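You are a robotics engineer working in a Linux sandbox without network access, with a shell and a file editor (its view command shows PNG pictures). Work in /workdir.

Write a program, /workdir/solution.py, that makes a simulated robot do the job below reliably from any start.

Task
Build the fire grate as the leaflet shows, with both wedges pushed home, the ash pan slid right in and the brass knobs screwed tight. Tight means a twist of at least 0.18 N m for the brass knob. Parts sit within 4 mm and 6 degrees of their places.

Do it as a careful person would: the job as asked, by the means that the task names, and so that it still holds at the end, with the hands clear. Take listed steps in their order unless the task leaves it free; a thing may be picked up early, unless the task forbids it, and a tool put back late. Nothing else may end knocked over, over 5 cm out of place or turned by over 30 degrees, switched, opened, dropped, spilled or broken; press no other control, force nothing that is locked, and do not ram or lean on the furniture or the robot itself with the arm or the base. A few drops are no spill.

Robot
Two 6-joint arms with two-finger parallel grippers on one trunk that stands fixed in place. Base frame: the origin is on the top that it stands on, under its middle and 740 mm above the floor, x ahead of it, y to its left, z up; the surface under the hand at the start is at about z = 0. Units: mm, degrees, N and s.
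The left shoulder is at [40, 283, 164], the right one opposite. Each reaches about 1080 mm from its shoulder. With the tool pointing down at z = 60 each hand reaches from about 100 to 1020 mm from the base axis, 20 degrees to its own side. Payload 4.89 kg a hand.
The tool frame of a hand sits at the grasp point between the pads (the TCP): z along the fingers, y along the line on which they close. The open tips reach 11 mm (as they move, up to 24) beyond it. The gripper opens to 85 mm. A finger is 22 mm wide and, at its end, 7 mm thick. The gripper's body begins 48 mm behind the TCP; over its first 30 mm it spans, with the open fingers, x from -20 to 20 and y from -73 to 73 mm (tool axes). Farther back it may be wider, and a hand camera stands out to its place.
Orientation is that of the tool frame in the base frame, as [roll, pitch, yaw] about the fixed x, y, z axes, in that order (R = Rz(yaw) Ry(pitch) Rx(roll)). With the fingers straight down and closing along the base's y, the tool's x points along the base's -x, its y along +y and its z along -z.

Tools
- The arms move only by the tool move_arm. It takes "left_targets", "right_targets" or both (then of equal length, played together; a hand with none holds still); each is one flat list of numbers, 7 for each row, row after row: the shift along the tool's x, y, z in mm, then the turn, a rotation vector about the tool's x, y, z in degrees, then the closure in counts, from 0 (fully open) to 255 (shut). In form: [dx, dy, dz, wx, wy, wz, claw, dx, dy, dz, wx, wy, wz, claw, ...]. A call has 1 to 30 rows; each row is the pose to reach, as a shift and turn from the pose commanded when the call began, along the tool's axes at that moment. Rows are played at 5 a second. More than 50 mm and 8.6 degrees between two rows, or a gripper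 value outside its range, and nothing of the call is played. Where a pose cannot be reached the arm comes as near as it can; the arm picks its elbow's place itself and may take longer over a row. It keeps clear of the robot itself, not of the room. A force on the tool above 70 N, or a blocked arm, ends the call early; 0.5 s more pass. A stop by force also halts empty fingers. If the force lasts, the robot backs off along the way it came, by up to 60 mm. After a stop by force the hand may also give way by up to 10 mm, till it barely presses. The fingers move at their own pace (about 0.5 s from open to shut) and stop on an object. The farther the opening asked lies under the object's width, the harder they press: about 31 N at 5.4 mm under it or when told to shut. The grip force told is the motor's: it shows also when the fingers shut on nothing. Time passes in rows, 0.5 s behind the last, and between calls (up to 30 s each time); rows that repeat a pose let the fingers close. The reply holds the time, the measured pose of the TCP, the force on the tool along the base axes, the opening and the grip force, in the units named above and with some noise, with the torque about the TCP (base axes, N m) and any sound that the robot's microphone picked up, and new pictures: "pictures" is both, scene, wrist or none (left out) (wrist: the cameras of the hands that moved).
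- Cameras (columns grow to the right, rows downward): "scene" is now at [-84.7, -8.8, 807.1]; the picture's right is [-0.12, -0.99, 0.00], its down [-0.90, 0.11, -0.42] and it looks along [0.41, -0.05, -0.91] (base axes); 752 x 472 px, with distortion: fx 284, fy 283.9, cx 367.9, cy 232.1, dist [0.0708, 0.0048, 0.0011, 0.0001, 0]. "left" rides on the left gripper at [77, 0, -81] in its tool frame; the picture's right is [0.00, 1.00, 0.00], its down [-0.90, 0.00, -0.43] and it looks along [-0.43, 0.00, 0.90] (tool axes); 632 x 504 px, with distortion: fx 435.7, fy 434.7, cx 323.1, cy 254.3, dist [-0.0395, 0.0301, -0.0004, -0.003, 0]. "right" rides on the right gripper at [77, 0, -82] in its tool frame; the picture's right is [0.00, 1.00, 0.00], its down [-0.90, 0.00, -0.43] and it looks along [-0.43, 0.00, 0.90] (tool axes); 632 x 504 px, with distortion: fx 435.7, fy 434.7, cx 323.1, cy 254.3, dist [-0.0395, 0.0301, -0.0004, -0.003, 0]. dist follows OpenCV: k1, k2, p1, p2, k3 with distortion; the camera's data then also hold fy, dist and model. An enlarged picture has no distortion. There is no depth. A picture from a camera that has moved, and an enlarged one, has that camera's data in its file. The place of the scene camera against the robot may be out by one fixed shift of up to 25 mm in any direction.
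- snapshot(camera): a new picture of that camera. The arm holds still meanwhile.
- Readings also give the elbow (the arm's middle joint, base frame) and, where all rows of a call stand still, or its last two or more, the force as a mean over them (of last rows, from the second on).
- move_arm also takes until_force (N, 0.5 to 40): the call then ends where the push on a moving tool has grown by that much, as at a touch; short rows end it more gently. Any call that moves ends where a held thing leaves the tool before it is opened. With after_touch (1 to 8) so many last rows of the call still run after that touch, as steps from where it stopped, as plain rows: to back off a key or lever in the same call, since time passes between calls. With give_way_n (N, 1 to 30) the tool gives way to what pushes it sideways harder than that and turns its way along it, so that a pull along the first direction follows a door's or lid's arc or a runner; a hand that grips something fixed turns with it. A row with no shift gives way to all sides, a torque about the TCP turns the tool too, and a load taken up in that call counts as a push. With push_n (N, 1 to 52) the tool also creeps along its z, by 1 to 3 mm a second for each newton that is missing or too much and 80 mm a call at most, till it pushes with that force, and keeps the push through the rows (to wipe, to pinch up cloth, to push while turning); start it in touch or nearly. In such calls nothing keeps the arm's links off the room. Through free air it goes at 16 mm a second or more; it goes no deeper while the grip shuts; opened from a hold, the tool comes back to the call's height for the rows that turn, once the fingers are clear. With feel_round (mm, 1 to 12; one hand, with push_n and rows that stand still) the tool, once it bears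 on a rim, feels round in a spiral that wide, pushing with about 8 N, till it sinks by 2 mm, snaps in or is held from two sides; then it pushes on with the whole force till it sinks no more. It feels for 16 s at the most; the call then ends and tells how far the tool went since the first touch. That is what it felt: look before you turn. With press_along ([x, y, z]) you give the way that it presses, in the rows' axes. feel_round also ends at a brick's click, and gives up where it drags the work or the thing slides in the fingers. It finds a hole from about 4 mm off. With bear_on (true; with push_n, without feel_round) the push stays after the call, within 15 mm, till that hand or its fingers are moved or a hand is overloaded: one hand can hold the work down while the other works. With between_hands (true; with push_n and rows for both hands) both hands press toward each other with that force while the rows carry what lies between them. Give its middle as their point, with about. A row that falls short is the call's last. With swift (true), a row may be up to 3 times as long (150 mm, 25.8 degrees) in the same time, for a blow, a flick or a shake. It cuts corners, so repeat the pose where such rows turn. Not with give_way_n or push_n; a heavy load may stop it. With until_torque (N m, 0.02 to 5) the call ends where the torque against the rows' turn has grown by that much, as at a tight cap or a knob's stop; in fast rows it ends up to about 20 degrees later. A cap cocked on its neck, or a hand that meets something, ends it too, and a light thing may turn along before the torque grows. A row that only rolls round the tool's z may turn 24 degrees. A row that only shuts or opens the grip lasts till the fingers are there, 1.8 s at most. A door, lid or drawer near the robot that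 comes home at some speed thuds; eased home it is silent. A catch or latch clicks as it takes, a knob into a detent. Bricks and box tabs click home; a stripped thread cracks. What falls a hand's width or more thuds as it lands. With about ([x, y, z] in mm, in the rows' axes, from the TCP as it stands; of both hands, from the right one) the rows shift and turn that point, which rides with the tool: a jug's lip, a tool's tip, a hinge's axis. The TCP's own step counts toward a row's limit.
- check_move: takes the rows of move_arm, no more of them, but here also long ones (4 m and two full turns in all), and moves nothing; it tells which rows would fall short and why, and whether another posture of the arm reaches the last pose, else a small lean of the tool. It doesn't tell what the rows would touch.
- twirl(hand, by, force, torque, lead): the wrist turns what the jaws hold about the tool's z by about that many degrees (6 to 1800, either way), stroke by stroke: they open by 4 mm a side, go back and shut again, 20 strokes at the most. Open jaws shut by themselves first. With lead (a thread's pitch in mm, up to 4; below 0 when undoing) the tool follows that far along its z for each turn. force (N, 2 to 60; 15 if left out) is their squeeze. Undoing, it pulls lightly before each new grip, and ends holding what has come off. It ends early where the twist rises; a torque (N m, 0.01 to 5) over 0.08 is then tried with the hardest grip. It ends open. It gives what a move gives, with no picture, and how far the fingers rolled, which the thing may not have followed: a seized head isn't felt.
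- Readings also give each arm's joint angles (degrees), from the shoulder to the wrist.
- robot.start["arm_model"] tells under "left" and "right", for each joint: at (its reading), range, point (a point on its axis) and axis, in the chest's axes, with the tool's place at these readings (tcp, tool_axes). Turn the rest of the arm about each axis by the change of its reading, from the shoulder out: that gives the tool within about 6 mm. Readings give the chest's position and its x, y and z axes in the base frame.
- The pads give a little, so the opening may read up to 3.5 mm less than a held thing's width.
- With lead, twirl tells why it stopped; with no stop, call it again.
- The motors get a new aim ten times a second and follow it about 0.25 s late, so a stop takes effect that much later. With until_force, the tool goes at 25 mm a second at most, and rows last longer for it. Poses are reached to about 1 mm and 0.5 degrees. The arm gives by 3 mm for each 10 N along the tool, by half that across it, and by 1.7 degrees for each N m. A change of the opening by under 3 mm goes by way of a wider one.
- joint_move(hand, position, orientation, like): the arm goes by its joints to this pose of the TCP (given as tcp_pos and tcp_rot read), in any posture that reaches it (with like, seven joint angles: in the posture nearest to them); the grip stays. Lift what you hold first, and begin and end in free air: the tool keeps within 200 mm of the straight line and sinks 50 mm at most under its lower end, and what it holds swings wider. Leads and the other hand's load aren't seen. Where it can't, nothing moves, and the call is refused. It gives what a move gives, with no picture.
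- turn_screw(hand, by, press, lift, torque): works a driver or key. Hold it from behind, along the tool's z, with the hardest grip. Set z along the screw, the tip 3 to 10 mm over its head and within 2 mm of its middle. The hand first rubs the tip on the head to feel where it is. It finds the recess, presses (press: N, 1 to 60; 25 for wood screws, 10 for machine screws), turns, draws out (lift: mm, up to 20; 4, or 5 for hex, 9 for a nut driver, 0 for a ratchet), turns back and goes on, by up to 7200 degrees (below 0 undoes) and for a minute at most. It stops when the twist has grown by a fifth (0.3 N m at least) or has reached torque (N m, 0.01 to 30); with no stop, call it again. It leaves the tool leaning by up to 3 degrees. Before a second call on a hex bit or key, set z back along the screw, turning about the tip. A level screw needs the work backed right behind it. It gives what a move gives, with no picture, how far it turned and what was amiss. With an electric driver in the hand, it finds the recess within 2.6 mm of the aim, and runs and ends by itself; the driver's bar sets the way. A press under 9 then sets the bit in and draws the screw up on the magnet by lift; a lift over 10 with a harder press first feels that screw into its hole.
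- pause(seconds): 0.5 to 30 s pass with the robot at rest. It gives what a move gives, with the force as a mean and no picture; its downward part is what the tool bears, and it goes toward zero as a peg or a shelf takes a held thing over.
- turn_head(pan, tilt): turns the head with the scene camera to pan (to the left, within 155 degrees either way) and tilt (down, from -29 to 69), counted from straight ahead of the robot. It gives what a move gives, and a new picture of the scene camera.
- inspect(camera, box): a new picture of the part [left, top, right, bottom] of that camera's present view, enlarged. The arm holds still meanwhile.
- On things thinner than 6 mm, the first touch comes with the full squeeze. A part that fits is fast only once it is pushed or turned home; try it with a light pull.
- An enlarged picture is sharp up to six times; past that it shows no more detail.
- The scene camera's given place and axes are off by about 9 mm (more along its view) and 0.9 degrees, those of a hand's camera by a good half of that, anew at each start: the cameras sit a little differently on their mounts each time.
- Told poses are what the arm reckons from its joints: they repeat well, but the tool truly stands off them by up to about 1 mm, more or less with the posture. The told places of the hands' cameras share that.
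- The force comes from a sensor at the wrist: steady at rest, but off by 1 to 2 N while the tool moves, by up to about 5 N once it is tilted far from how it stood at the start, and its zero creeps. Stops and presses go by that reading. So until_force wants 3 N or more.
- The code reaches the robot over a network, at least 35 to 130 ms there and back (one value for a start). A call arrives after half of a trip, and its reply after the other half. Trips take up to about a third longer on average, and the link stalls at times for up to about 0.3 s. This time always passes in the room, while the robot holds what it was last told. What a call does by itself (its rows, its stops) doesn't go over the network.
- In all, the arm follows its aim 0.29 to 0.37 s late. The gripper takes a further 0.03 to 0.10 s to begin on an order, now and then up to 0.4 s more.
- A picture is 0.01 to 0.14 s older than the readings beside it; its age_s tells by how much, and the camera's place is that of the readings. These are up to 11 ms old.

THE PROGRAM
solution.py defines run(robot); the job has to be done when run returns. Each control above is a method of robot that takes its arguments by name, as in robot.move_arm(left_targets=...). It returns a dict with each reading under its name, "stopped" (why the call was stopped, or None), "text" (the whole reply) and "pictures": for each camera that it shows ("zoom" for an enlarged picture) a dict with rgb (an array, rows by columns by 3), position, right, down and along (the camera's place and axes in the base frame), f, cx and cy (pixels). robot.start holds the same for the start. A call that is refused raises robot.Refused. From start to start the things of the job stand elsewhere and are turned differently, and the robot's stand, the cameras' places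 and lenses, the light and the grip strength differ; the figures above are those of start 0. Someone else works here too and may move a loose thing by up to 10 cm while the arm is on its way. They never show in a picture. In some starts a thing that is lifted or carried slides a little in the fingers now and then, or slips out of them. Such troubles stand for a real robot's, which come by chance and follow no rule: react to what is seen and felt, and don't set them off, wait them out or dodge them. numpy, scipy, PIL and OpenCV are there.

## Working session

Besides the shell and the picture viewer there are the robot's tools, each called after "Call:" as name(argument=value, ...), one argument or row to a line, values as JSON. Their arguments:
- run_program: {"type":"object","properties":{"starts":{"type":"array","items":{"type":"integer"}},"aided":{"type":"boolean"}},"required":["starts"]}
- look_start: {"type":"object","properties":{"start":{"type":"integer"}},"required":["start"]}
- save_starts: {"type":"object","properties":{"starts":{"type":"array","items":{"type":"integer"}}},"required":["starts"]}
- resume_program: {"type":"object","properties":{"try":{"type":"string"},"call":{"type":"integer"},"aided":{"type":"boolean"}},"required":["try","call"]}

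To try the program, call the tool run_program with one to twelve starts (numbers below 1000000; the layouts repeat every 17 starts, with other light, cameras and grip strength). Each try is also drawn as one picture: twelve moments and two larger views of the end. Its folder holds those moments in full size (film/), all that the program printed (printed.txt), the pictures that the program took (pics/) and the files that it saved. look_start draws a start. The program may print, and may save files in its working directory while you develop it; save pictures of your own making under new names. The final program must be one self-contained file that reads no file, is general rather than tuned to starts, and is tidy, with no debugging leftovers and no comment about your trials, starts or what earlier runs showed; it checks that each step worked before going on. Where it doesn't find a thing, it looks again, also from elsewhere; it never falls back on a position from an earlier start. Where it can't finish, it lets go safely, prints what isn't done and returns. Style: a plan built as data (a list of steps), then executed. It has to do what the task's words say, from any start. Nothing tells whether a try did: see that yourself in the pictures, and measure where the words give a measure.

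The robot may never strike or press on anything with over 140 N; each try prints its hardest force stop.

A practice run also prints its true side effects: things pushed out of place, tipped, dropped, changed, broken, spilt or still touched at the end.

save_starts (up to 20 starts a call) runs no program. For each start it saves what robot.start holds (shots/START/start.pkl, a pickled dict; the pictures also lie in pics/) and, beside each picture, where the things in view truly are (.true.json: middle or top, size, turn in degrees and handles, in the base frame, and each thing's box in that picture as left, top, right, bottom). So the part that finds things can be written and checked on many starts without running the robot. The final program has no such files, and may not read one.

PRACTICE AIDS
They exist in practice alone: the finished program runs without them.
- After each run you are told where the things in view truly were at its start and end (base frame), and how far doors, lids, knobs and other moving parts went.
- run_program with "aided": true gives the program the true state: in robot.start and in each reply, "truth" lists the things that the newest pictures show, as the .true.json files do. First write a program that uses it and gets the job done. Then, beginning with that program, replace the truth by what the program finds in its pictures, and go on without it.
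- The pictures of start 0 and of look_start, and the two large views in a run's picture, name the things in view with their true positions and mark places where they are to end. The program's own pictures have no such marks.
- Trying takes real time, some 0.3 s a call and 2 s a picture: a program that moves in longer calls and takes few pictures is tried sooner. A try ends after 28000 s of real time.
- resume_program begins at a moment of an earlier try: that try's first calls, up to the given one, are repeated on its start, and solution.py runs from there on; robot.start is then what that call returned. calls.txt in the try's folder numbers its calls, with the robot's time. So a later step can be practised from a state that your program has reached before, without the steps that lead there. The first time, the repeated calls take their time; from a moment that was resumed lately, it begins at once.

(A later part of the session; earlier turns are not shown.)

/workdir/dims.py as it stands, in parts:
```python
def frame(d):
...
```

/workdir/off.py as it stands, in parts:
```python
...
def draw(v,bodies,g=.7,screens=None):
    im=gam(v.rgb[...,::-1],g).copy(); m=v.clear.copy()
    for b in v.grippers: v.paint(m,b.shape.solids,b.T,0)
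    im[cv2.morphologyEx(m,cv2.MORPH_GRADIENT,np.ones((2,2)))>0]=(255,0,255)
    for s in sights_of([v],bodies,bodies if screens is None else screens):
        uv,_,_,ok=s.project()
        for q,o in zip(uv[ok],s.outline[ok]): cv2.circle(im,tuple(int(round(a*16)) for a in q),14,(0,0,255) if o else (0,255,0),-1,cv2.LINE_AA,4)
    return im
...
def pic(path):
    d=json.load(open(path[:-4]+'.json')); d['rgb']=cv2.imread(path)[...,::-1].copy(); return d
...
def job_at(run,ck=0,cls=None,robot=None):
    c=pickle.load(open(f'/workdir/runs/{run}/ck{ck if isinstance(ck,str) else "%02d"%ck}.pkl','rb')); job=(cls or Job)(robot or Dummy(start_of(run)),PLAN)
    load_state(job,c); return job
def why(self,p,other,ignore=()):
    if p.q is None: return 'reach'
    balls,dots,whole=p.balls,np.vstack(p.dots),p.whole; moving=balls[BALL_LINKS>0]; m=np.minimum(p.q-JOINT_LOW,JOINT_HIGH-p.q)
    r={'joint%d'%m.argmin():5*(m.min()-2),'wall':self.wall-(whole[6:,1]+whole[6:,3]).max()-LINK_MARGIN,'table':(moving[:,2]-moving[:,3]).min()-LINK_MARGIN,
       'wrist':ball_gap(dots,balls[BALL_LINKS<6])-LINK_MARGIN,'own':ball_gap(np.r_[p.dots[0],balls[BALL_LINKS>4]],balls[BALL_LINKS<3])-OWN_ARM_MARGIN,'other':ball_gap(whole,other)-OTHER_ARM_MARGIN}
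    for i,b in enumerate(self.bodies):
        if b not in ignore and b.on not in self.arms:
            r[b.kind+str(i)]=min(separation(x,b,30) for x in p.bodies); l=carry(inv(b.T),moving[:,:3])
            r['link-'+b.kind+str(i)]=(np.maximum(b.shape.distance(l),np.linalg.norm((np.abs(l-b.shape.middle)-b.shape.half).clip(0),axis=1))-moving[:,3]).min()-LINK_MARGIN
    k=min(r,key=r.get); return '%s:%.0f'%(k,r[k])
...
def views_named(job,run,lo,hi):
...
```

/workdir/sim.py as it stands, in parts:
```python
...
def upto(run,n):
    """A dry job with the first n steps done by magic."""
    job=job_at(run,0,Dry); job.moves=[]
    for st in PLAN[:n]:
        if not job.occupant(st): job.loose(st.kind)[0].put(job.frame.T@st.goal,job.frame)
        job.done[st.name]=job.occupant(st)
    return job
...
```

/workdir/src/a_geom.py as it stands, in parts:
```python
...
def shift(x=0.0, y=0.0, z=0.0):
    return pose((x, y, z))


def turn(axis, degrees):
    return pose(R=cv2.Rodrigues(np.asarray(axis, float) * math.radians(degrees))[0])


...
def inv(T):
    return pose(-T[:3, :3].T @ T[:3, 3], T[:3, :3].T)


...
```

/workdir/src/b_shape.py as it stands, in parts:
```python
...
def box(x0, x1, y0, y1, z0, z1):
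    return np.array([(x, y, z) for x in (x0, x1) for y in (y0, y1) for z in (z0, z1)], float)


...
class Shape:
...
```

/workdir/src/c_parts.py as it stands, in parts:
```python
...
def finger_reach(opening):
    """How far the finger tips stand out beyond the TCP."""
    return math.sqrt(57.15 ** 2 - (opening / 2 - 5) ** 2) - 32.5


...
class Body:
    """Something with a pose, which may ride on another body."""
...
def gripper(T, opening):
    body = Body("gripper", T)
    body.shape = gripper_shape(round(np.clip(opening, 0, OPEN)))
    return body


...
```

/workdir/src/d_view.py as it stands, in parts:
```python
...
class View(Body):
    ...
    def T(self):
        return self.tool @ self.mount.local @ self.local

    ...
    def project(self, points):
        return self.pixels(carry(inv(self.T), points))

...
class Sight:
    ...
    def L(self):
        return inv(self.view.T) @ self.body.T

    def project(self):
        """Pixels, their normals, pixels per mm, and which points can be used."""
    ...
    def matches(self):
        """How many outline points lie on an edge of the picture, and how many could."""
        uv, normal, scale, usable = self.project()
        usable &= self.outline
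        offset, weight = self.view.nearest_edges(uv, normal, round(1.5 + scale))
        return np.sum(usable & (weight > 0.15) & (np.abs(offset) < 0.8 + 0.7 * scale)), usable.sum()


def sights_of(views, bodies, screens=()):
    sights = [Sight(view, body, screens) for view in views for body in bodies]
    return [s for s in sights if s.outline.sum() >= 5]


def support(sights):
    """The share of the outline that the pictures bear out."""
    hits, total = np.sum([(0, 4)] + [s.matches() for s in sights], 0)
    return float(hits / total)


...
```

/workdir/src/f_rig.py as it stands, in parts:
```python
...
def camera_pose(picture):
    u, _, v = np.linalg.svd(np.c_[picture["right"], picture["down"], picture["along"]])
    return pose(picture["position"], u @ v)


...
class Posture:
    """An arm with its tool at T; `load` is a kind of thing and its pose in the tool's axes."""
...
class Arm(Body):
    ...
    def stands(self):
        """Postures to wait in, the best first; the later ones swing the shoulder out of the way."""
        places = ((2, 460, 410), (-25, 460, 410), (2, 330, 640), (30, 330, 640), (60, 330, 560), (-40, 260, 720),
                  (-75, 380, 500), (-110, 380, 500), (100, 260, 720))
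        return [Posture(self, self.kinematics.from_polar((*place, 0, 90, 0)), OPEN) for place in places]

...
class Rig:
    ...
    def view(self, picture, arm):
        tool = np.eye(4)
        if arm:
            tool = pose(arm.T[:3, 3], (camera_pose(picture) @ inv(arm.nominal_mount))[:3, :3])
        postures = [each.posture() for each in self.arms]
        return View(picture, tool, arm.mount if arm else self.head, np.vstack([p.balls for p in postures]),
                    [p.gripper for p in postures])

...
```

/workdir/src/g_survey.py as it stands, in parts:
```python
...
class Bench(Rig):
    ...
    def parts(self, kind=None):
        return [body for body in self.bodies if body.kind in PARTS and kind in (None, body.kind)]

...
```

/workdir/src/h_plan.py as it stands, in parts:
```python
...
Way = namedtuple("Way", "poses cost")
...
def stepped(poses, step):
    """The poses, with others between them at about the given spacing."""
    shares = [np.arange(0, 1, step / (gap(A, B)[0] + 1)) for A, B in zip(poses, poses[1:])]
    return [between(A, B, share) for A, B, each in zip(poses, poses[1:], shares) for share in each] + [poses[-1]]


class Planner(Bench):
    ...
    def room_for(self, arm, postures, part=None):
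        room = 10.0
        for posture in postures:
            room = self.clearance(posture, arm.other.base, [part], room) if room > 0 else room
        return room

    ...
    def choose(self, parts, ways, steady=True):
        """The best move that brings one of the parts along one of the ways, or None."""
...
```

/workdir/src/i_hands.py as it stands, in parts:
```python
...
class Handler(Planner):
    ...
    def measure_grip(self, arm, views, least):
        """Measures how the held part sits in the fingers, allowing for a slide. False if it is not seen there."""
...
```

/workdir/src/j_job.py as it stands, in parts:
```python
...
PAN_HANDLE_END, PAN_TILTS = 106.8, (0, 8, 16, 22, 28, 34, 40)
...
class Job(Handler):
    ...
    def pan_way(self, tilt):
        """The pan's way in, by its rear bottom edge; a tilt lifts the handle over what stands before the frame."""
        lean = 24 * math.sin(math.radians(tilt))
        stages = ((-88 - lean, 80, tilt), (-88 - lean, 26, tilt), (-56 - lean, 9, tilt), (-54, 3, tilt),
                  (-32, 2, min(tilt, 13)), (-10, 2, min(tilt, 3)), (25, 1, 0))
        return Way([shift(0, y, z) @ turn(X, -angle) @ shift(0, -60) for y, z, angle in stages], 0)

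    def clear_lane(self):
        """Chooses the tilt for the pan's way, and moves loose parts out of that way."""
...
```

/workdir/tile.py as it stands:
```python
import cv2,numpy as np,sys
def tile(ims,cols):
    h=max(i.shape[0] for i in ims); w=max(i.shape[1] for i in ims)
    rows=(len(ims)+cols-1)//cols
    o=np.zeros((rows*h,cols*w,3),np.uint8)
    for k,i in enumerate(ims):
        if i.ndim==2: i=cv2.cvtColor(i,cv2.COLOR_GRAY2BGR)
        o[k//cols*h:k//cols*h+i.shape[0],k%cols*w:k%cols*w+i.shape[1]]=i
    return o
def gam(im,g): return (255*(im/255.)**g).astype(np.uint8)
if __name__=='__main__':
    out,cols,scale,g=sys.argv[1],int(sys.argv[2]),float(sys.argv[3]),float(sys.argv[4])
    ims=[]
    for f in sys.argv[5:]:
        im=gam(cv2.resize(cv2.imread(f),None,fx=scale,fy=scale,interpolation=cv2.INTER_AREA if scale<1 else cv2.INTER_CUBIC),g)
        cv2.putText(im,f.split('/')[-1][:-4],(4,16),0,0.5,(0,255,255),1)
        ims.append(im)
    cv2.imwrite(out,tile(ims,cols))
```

View /workdir/v/a.png

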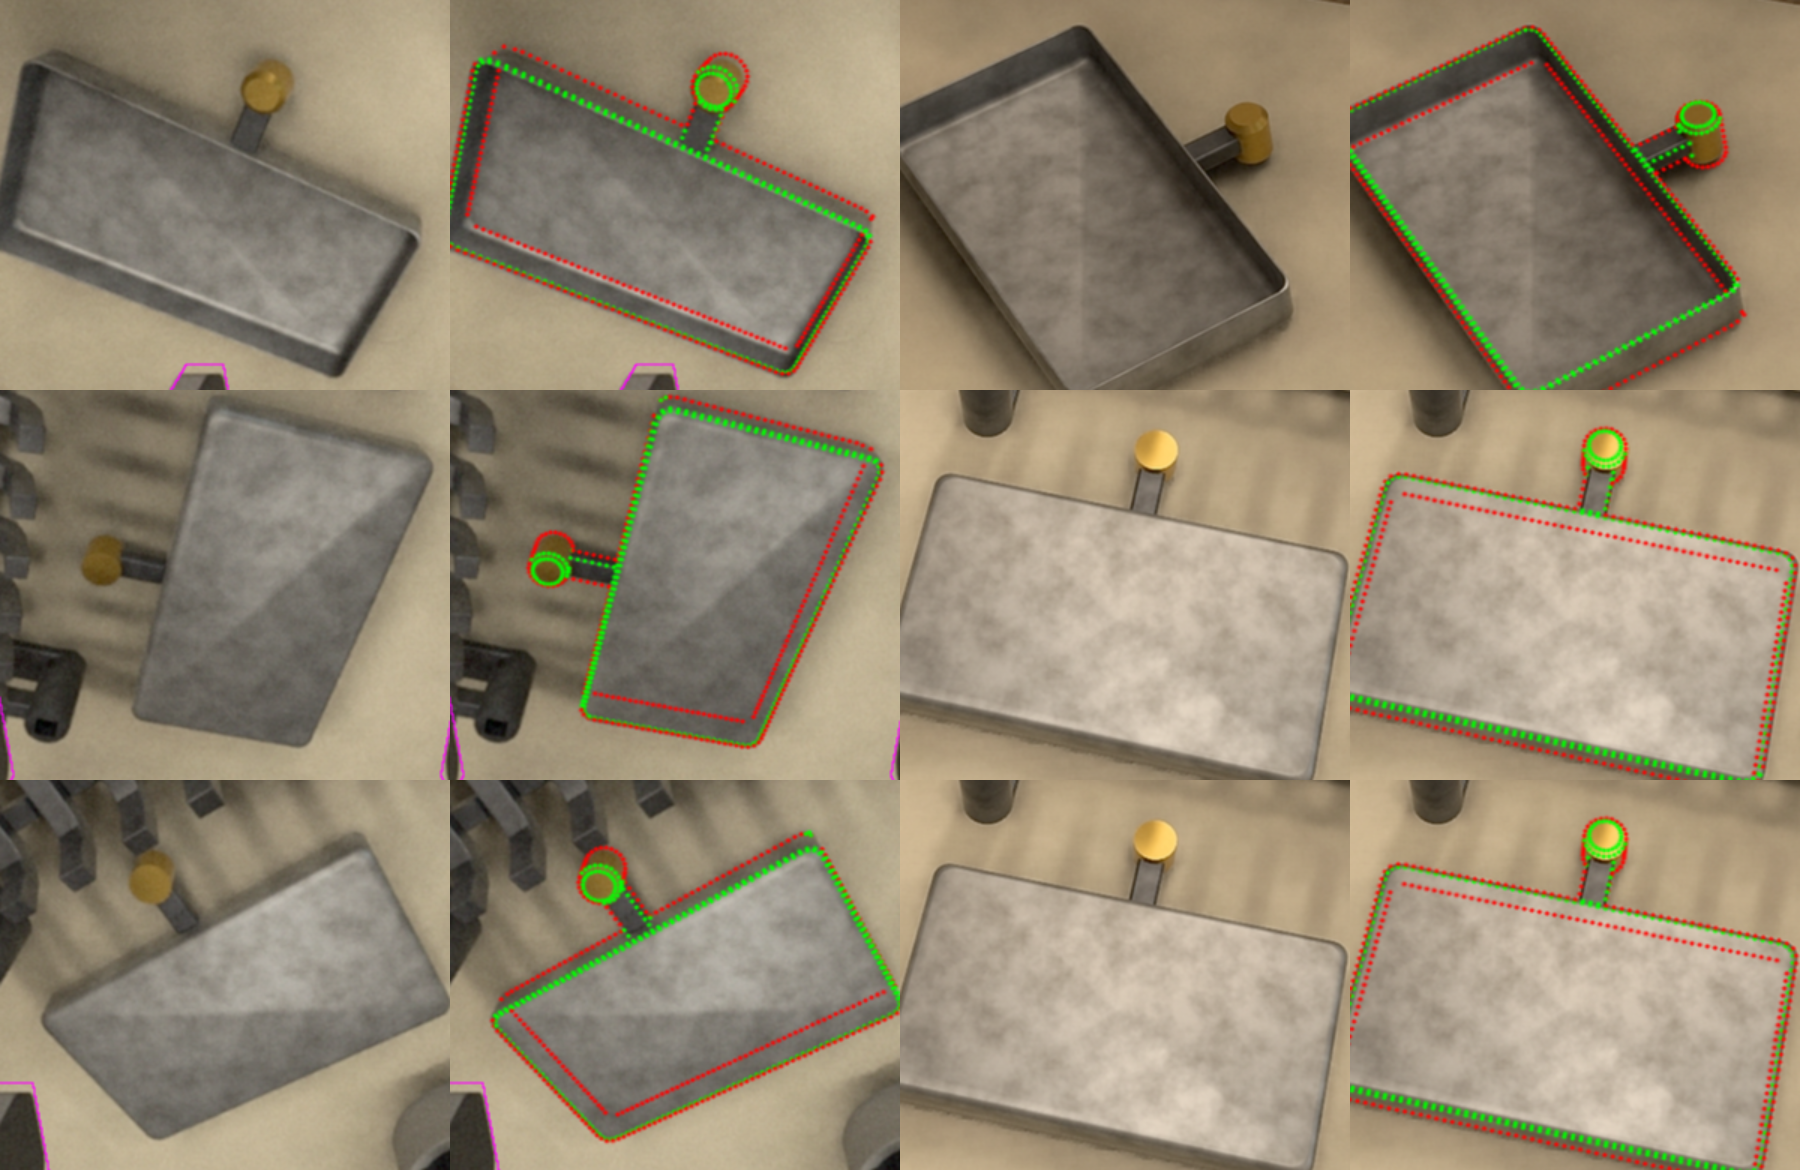

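```bash
cd /workdir; cat > t78.py <<'E'
from sim import *
opts=[(103.5,57.5,2.4),(104,58,2.2),(103,57,2.4),(103.6,57.6,3.2)]
FS=[Shape([box(-a,a,-b,b,z,z+.1)],4.0) for a,b,z in opts]
for f in sorted(glob.glob('runs/02[0-4]*/ck00.pkl')):
    run=f.split('/')[1]; j=job_at(run,0); pan=j.parts('pan')[0]; V=views_named(j,run,30,52); o=[]
    V=[v for v in V if np.all(np.abs(v.project(pan.middle)/v.size-.5)<.5)]
    for s in FS:
        fl=Body('x',pan.T); fl.shape=s; S=sights_of(V,[fl],j.bodies); o+=[round(support(S),2),int(sum(x.matches()[1] for x in S))]
    print(run,len(V),o)
E
python3 t78.py; cat > t79.py <<'E'
from sim import *
import off
for run in ('024_start85','022_start68','021_start51','020_start34','020_start47','021_start64'):
    j=upto(run,13); least=j.clear_lane(); pan=j.parts('pan')[0]
    m=j.choose([pan],[Way([j.frame.T@P for P in j.pan_way(least).poses],0)])
    print(run,least,m.arm.hand,m.grasp.hold[:3,0],m.grasp.hold[:3,2],round(m.cost,1))
    for sag in (0,2,6,12,-6):
        local=inv(m.grasp.hold); pads=inv(local)@shift(z=finger_reach(14)-6); local=local@pads@turn(Y,sag)@inv(pads)
        o=[]
        for tilt in PAN_TILTS:
            if tilt>=least:
                P=[Posture(m.arm,T,14) for T in stepped([j.frame.T@P@inv(local) for P in j.pan_way(tilt).poses],20)]
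                r=[j.room_for(m.arm,[p],pan) for p in P]; i=np.argmin(r); o+=['%d: %.1f @%d %s'%(tilt,r[i],i,why(j,P[i],m.arm.other.base,[pan]))]
        print('   sag',sag,*o,sep=' | ')
E
sed -i "s/-moving\[:,3\]).min()-LINK_MARGIN$/-moving[:,3]).min()-THING_MARGIN/" off.py; python3 t79.py
```

```text
020_start34 2 [0.68, 206, 0.46, 9, 0.75, 200, 0.55, 206]
020_start35 2 [0.76, 253, 0.5, 10, 0.81, 247, 0.65, 254]
020_start36 3 [0.86, 227, 0.67, 14, 0.85, 223, 0.86, 226]
020_start37 2 [0.83, 182, 0.47, 11, 0.78, 176, 0.83, 182]
020_start38 3 [0.91, 241, 0.44, 5, 0.97, 234, 0.82, 244]
020_start40 2 [0.85, 181, 0.29, 10, 0.86, 196, 0.83, 183]
020_start41 3 [0.85, 209, 0.59, 13, 0.85, 202, 0.85, 209]
020_start43 2 [0.97, 144, 0.64, 7, 0.97, 138, 0.97, 145]
020_start45 3 [0.96, 159, 0.56, 5, 0.97, 151, 0.9, 161]
020_start47 3 [0.96, 215, 0.62, 9, 0.98, 231, 0.91, 216]
020_start48 2 [0.84, 180, 0.47, 13, 0.84, 174, 0.83, 181]
020_start50 2 [0.76, 158, 0.56, 5, 0.84, 150, 0.64, 158]
021_start51 2 [0.47, 206, 0.54, 9, 0.73, 200, 0.35, 207]
021_start52 2 [0.77, 254, 0.64, 10, 0.79, 248, 0.78, 254]
021_start55 3 [0.9, 241, 0.5, 8, 0.98, 253, 0.83, 242]
021_start56 2 [0.65, 183, 0.25, 12, 0.54, 176, 0.81, 184]
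021_start57 2 [0.86, 181, 0.43, 10, 0.97, 176, 0.77, 185]
021_start59 3 [0.96, 158, 0.38, 9, 0.98, 199, 0.96, 159]
021_start61 2 [0.61, 204, 0.33, 11, 0.74, 199, 0.52, 204]
021_start63 2 [0.69, 203, 0.56, 5, 0.94, 196, 0.54, 158]
021_start64 3 [0.93, 210, 0.31, 9, 0.98, 200, 0.88, 211]
021_start66 2 [0.83, 181, 0.56, 12, 0.75, 175, 0.84, 182]
022_start68 3 [0.52, 206, 0.46, 9, 0.91, 200, 0.31, 206]
022_start69 3 [0.61, 331, 0.53, 15, 0.9, 326, 0.52, 332]
022_start70 3 [0.83, 219, 0.63, 15, 0.82, 213, 0.83, 219]
022_start71 2 [0.83, 182, 0.47, 11, 0.83, 176, 0.83, 182]
022_start72 3 [0.87, 241, 0.33, 8, 0.98, 255, 0.84, 242]
022_start73 4 [0.84, 217, 0.38, 12, 0.84, 217, 0.84, 218]
022_start74 2 [0.85, 182, 0.29, 10, 0.87, 197, 0.77, 185]
022_start75 3 [0.82, 221, 0.55, 16, 0.82, 214, 0.82, 220]
022_start76 2 [0.96, 156, 0.36, 7, 0.98, 199, 0.96, 157]
022_start93 3 [0.87, 206, 0.54, 9, 0.74, 200, 0.9, 206]
023_start69 0 [0.0, 0, 0.0, 0, 0.0, 0, 0.0, 0]
024_start77 2 [0.96, 152, 0.64, 7, 0.97, 146, 0.92, 153]
024_start85 2 [0.36, 207, 0.62, 9, 0.9, 200, 0.31, 207]
024_start85 34 left [-0. -1.  0.] [ 0.  0. -1.] 1.4
   sag | 0 | 34: 5.4 @13 bar16:5 | 40: 5.4 @13 bar16:5
   sag | 2 | 34: 7.6 @13 bar17:8 | 40: 7.6 @13 bar17:8
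   sag | 6 | 34: -0.8 @11 leaflet1:-1 | 40: -0.8 @11 leaflet1:-1
   sag | 12 | 34: -14.5 @11 leaflet1:-15 | 40: -14.5 @11 leaflet1:-15
   sag | -6 | 34: -1.0 @13 bar16:-1 | 40: -1.0 @13 bar16:-1
022_start68 34 left [-0. -1.  0.] [ 0.  0. -1.] 1.4
   sag | 0 | 34: 5.4 @13 bar16:5 | 40: 5.4 @13 bar16:5
   sag | 2 | 34: 7.6 @13 bar17:8 | 40: 7.6 @13 bar17:8
   sag | 6 | 34: -0.7 @11 leaflet1:-1 | 40: -0.7 @11 leaflet1:-1
   sag | 12 | 34: -14.4 @11 leaflet1:-14 | 40: -14.4 @11 leaflet1:-14
   sag | -6 | 34: -1.0 @13 bar16:-1 | 40: -1.0 @13 bar16:-1
021_start51 34 left [-0. -1.  0.] [ 0.  0. -1.] 1.4
   sag | 0 | 34: 5.4 @13 bar17:5 | 40: 5.4 @13 bar17:5
   sag | 2 | 34: 7.6 @13 bar17:8 | 40: 7.6 @13 bar17:8
   sag | 6 | 34: -0.7 @11 leaflet1:-1 | 40: -0.7 @11 leaflet1:-1
   sag | 12 | 34: -14.4 @11 leaflet1:-14 | 40: -14.4 @11 leaflet1:-14
   sag | -6 | 34: -1.0 @13 bar17:-1 | 40: -1.0 @13 bar17:-1
020_start34 34 left [-0. -1.  0.] [ 0.  0. -1.] 1.4
   sag | 0 | 34: 5.4 @13 bar16:5 | 40: 5.4 @13 bar16:5
   sag | 2 | 34: 7.6 @13 bar16:8 | 40: 7.6 @13 bar16:8
   sag | 6 | 34: -0.9 @11 leaflet1:-1 | 40: -0.9 @11 leaflet1:-1
   sag | 12 | 34: -14.7 @11 leaflet1:-15 | 40: -14.7 @11 leaflet1:-15
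   sag | -6 | 34: -1.0 @13 bar16:-1 | 40: -1.0 @13 bar16:-1
020_start47 8 left [-0. -1.  0.] [ 0.  0. -1.] 0.8
   sag | 0 | 8: 5.4 @12 bar17:5 | 16: 5.4 @12 bar17:5 | 22: 5.4 @12 bar17:5 | 28: 5.4 @12 bar17:5 | 34: 5.4 @13 bar17:5 | 40: 5.4 @13 bar17:5
   sag | 2 | 8: 7.6 @12 bar16:8 | 16: 7.6 @12 bar16:8 | 22: 7.6 @12 bar16:8 | 28: 7.6 @12 bar16:8 | 34: 7.6 @13 bar16:8 | 40: 7.6 @13 bar16:8
   sag | 6 | 8: 1.9 @3 leaflet1:2 | 16: 10.0 @0 mast0:30 | 22: 10.0 @0 mast0:30 | 28: 10.0 @0 mast0:30 | 34: 10.0 @0 mast0:30 | 40: 10.0 @0 mast0:30
   sag | 12 | 8: -12.3 @3 leaflet1:-12 | 16: 10.0 @0 mast0:30 | 22: 10.0 @0 mast0:30 | 28: 10.0 @0 mast0:30 | 34: 10.0 @0 mast0:30 | 40: 10.0 @0 mast0:30
   sag | -6 | 8: -1.0 @12 bar16:-1 | 16: -1.0 @12 bar16:-1 | 22: -1.0 @12 bar16:-1 | 28: -1.0 @12 bar16:-1 | 34: -1.0 @13 bar16:-1 | 40: -1.0 @13 bar16:-1
021_start64 8 left [-0. -1.  0.] [ 0.  0. -1.] 0.8
   sag | 0 | 8: 5.4 @12 bar16:5 | 16: 5.4 @12 bar16:5 | 22: 5.4 @12 bar16:5 | 28: 5.4 @12 bar16:5 | 34: 5.4 @13 bar16:5 | 40: 5.4 @13 bar16:5
   sag | 2 | 8: 7.6 @12 bar16:8 | 16: 7.6 @12 bar16:8 | 22: 7.6 @12 bar16:8 | 28: 7.6 @12 bar16:8 | 34: 7.6 @13 bar16:8 | 40: 7.6 @13 bar16:8
   sag | 6 | 8: 2.4 @3 leaflet1:2 | 16: 10.0 @0 mast0:30 | 22: 10.0 @0 mast0:30 | 28: 10.0 @0 mast0:30 | 34: 10.0 @0 mast0:30 | 40: 10.0 @0 mast0:30
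   sag | 12 | 8: -11.8 @3 leaflet1:-12 | 16: 10.0 @0 mast0:30 | 22: 10.0 @0 mast0:30 | 28: 10.0 @0 mast0:30 | 34: 10.0 @0 mast0:30 | 40: 10.0 @0 mast0:30
   sag | -6 | 8: -1.0 @12 bar16:-1 | 16: -1.0 @12 bar16:-1 | 22: -1.0 @12 bar16:-1 | 28: -1.0 @12 bar16:-1 | 34: -1.0 @13 bar16:-1 | 40: -1.0 @13 bar16:-1
```

```bash
cd /workdir; cat > t80.py <<'E'
from sim import *
run='024_start85'; j=upto(run,13); pan=j.parts('pan')[0]; L,R=j.arms
m=j.choose([pan],[Way([j.frame.T@P for P in j.pan_way(34).poses],0)])
fs=sorted(glob.glob(f'runs/{run}/pics/*.png'),key=lambda f:int(os.path.basename(f).split('_')[0]))
ims=[]
for i,f in enumerate(fs[:-2]):
    n=int(os.path.basename(f).split('_')[0])
    if n>440 and 'left' in f and 'zoom' in fs[i+1] and int(os.path.basename(fs[i+1]).split('_')[0])==n+1:
        P=[pic(x) for x in fs[i:i+3]]; three='%d_zoom'%(n+2) in fs[i+2]
        L.local=L.aim=camera_pose(P[0])@inv(L.nominal_mount); L.opening=np.array(12.); L.jaws=0; L.held=pan; pan.local,pan.on=inv(m.grasp.hold),L
        R.local=camera_pose(P[2])@inv(R.nominal_mount) if three else R.stands[0].gripper.T
        V=[j.view(P[0],L),j.view(P[1],None)]+[j.view(P[2],R)]*three
        j.note=lambda tag,v,b,*i:print(n,tag,*i)
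        Job.measure_grip(j,L,V,.52)
        if three:
            for tilt in (34,40):
                Q=[Posture(m.arm,T,14) for T in stepped([j.frame.T@P@inv(pan.local) for P in j.pan_way(tilt).poses],20)]
                r=[j.room_for(m.arm,[p],pan) for p in Q]; k=np.argmin(r); print('   %d: %.1f @%d %s'%(tilt,r[k],k,why(j,Q[k],m.arm.other.base,[pan])))
            ims+=[draw(v,[pan,j.leaflet,j.frame],screens=j.bodies) for v in V]
cv2.imwrite('v/a.png',tile(ims[:3]+ims[-3:],3))
E
python3 t80.py
```

```text
459 grip [0.28, 0.79] [ 0.4  0.1  0.1  0.   6.3 -0.1]
465 grip [0.31, 0.77] [ 1.6  0.3 -0.6 -0.3 15.8 -0.4]
   34: -21.5 @11 leaflet1:-22
   40: -21.5 @11 leaflet1:-22
501 grip [0.52, 0.75] [ 0.6  0.1 -0.3  0.2  5.8 -0.2]
507 grip [0.34, 0.76] [ 1.4  0.3 -1.2 -0.4 15.3 -0.4]
   34: -20.9 @11 leaflet1:-21
   40: -20.9 @11 leaflet1:-21
542 grip [0.43, 0.84] [ 0.2 -0.  -0.3  0.5  7.9  0. ]
548 grip [0.34, 0.75] [ 1.5  0.3 -0.7 -0.4 15.3 -0.4]
   34: -20.6 @11 leaflet1:-21
   40: -20.6 @11 leaflet1:-21
584 grip [0.44, 0.75] [-0.  -0.1 -0.3  0.8  8.2  0.4]
591 grip [0.36, 0.78] [ 0.9  0.2 -0.3 -0.2 13.6 -0.3]
   34: -17.3 @11 leaflet1:-17
   40: -17.3 @11 leaflet1:-17
626 grip [0.56, 0.76] [0.  0.  0.7 0.5 6.5 0.1]
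632 grip [0.2, 0.61, 0.67] [ 4.2  0.3  5.8  0.1 24.1 -0.3]
   34: -35.1 @11 leaflet1:-35
   40: -35.1 @11 leaflet1:-35
668 grip [0.37, 0.76] [-0.8 -0.1 -0.4  0.6 10.4  0.3]
674 grip [0.38, 0.73] [ 0.8  0.  -1.7  0.7 12.5 -0.1]
   34: -15.7 @11 leaflet1:-16
   40: -15.7 @11 leaflet1:-16
710 grip [0.48, 0.71] [-0.5  0.1  0.5  0.2  7.1 -0.1]
716 grip [0.38, 0.8] [ 0.9  0.2 -0.7 -0.3 12.9 -0.3]
   34: -15.9 @11 leaflet1:-16
   40: -15.9 @11 leaflet1:-16
751 grip [0.57, 0.79] [ 0.2  0.1  0.7  0.1  6.1 -0.2]
757 grip [0.3, 0.75] [ 1.7  0.1  1.8  0.6 18.2 -0. ]
   34: -26.0 @11 leaflet1:-26
   40: -26.0 @11 leaflet1:-26
```

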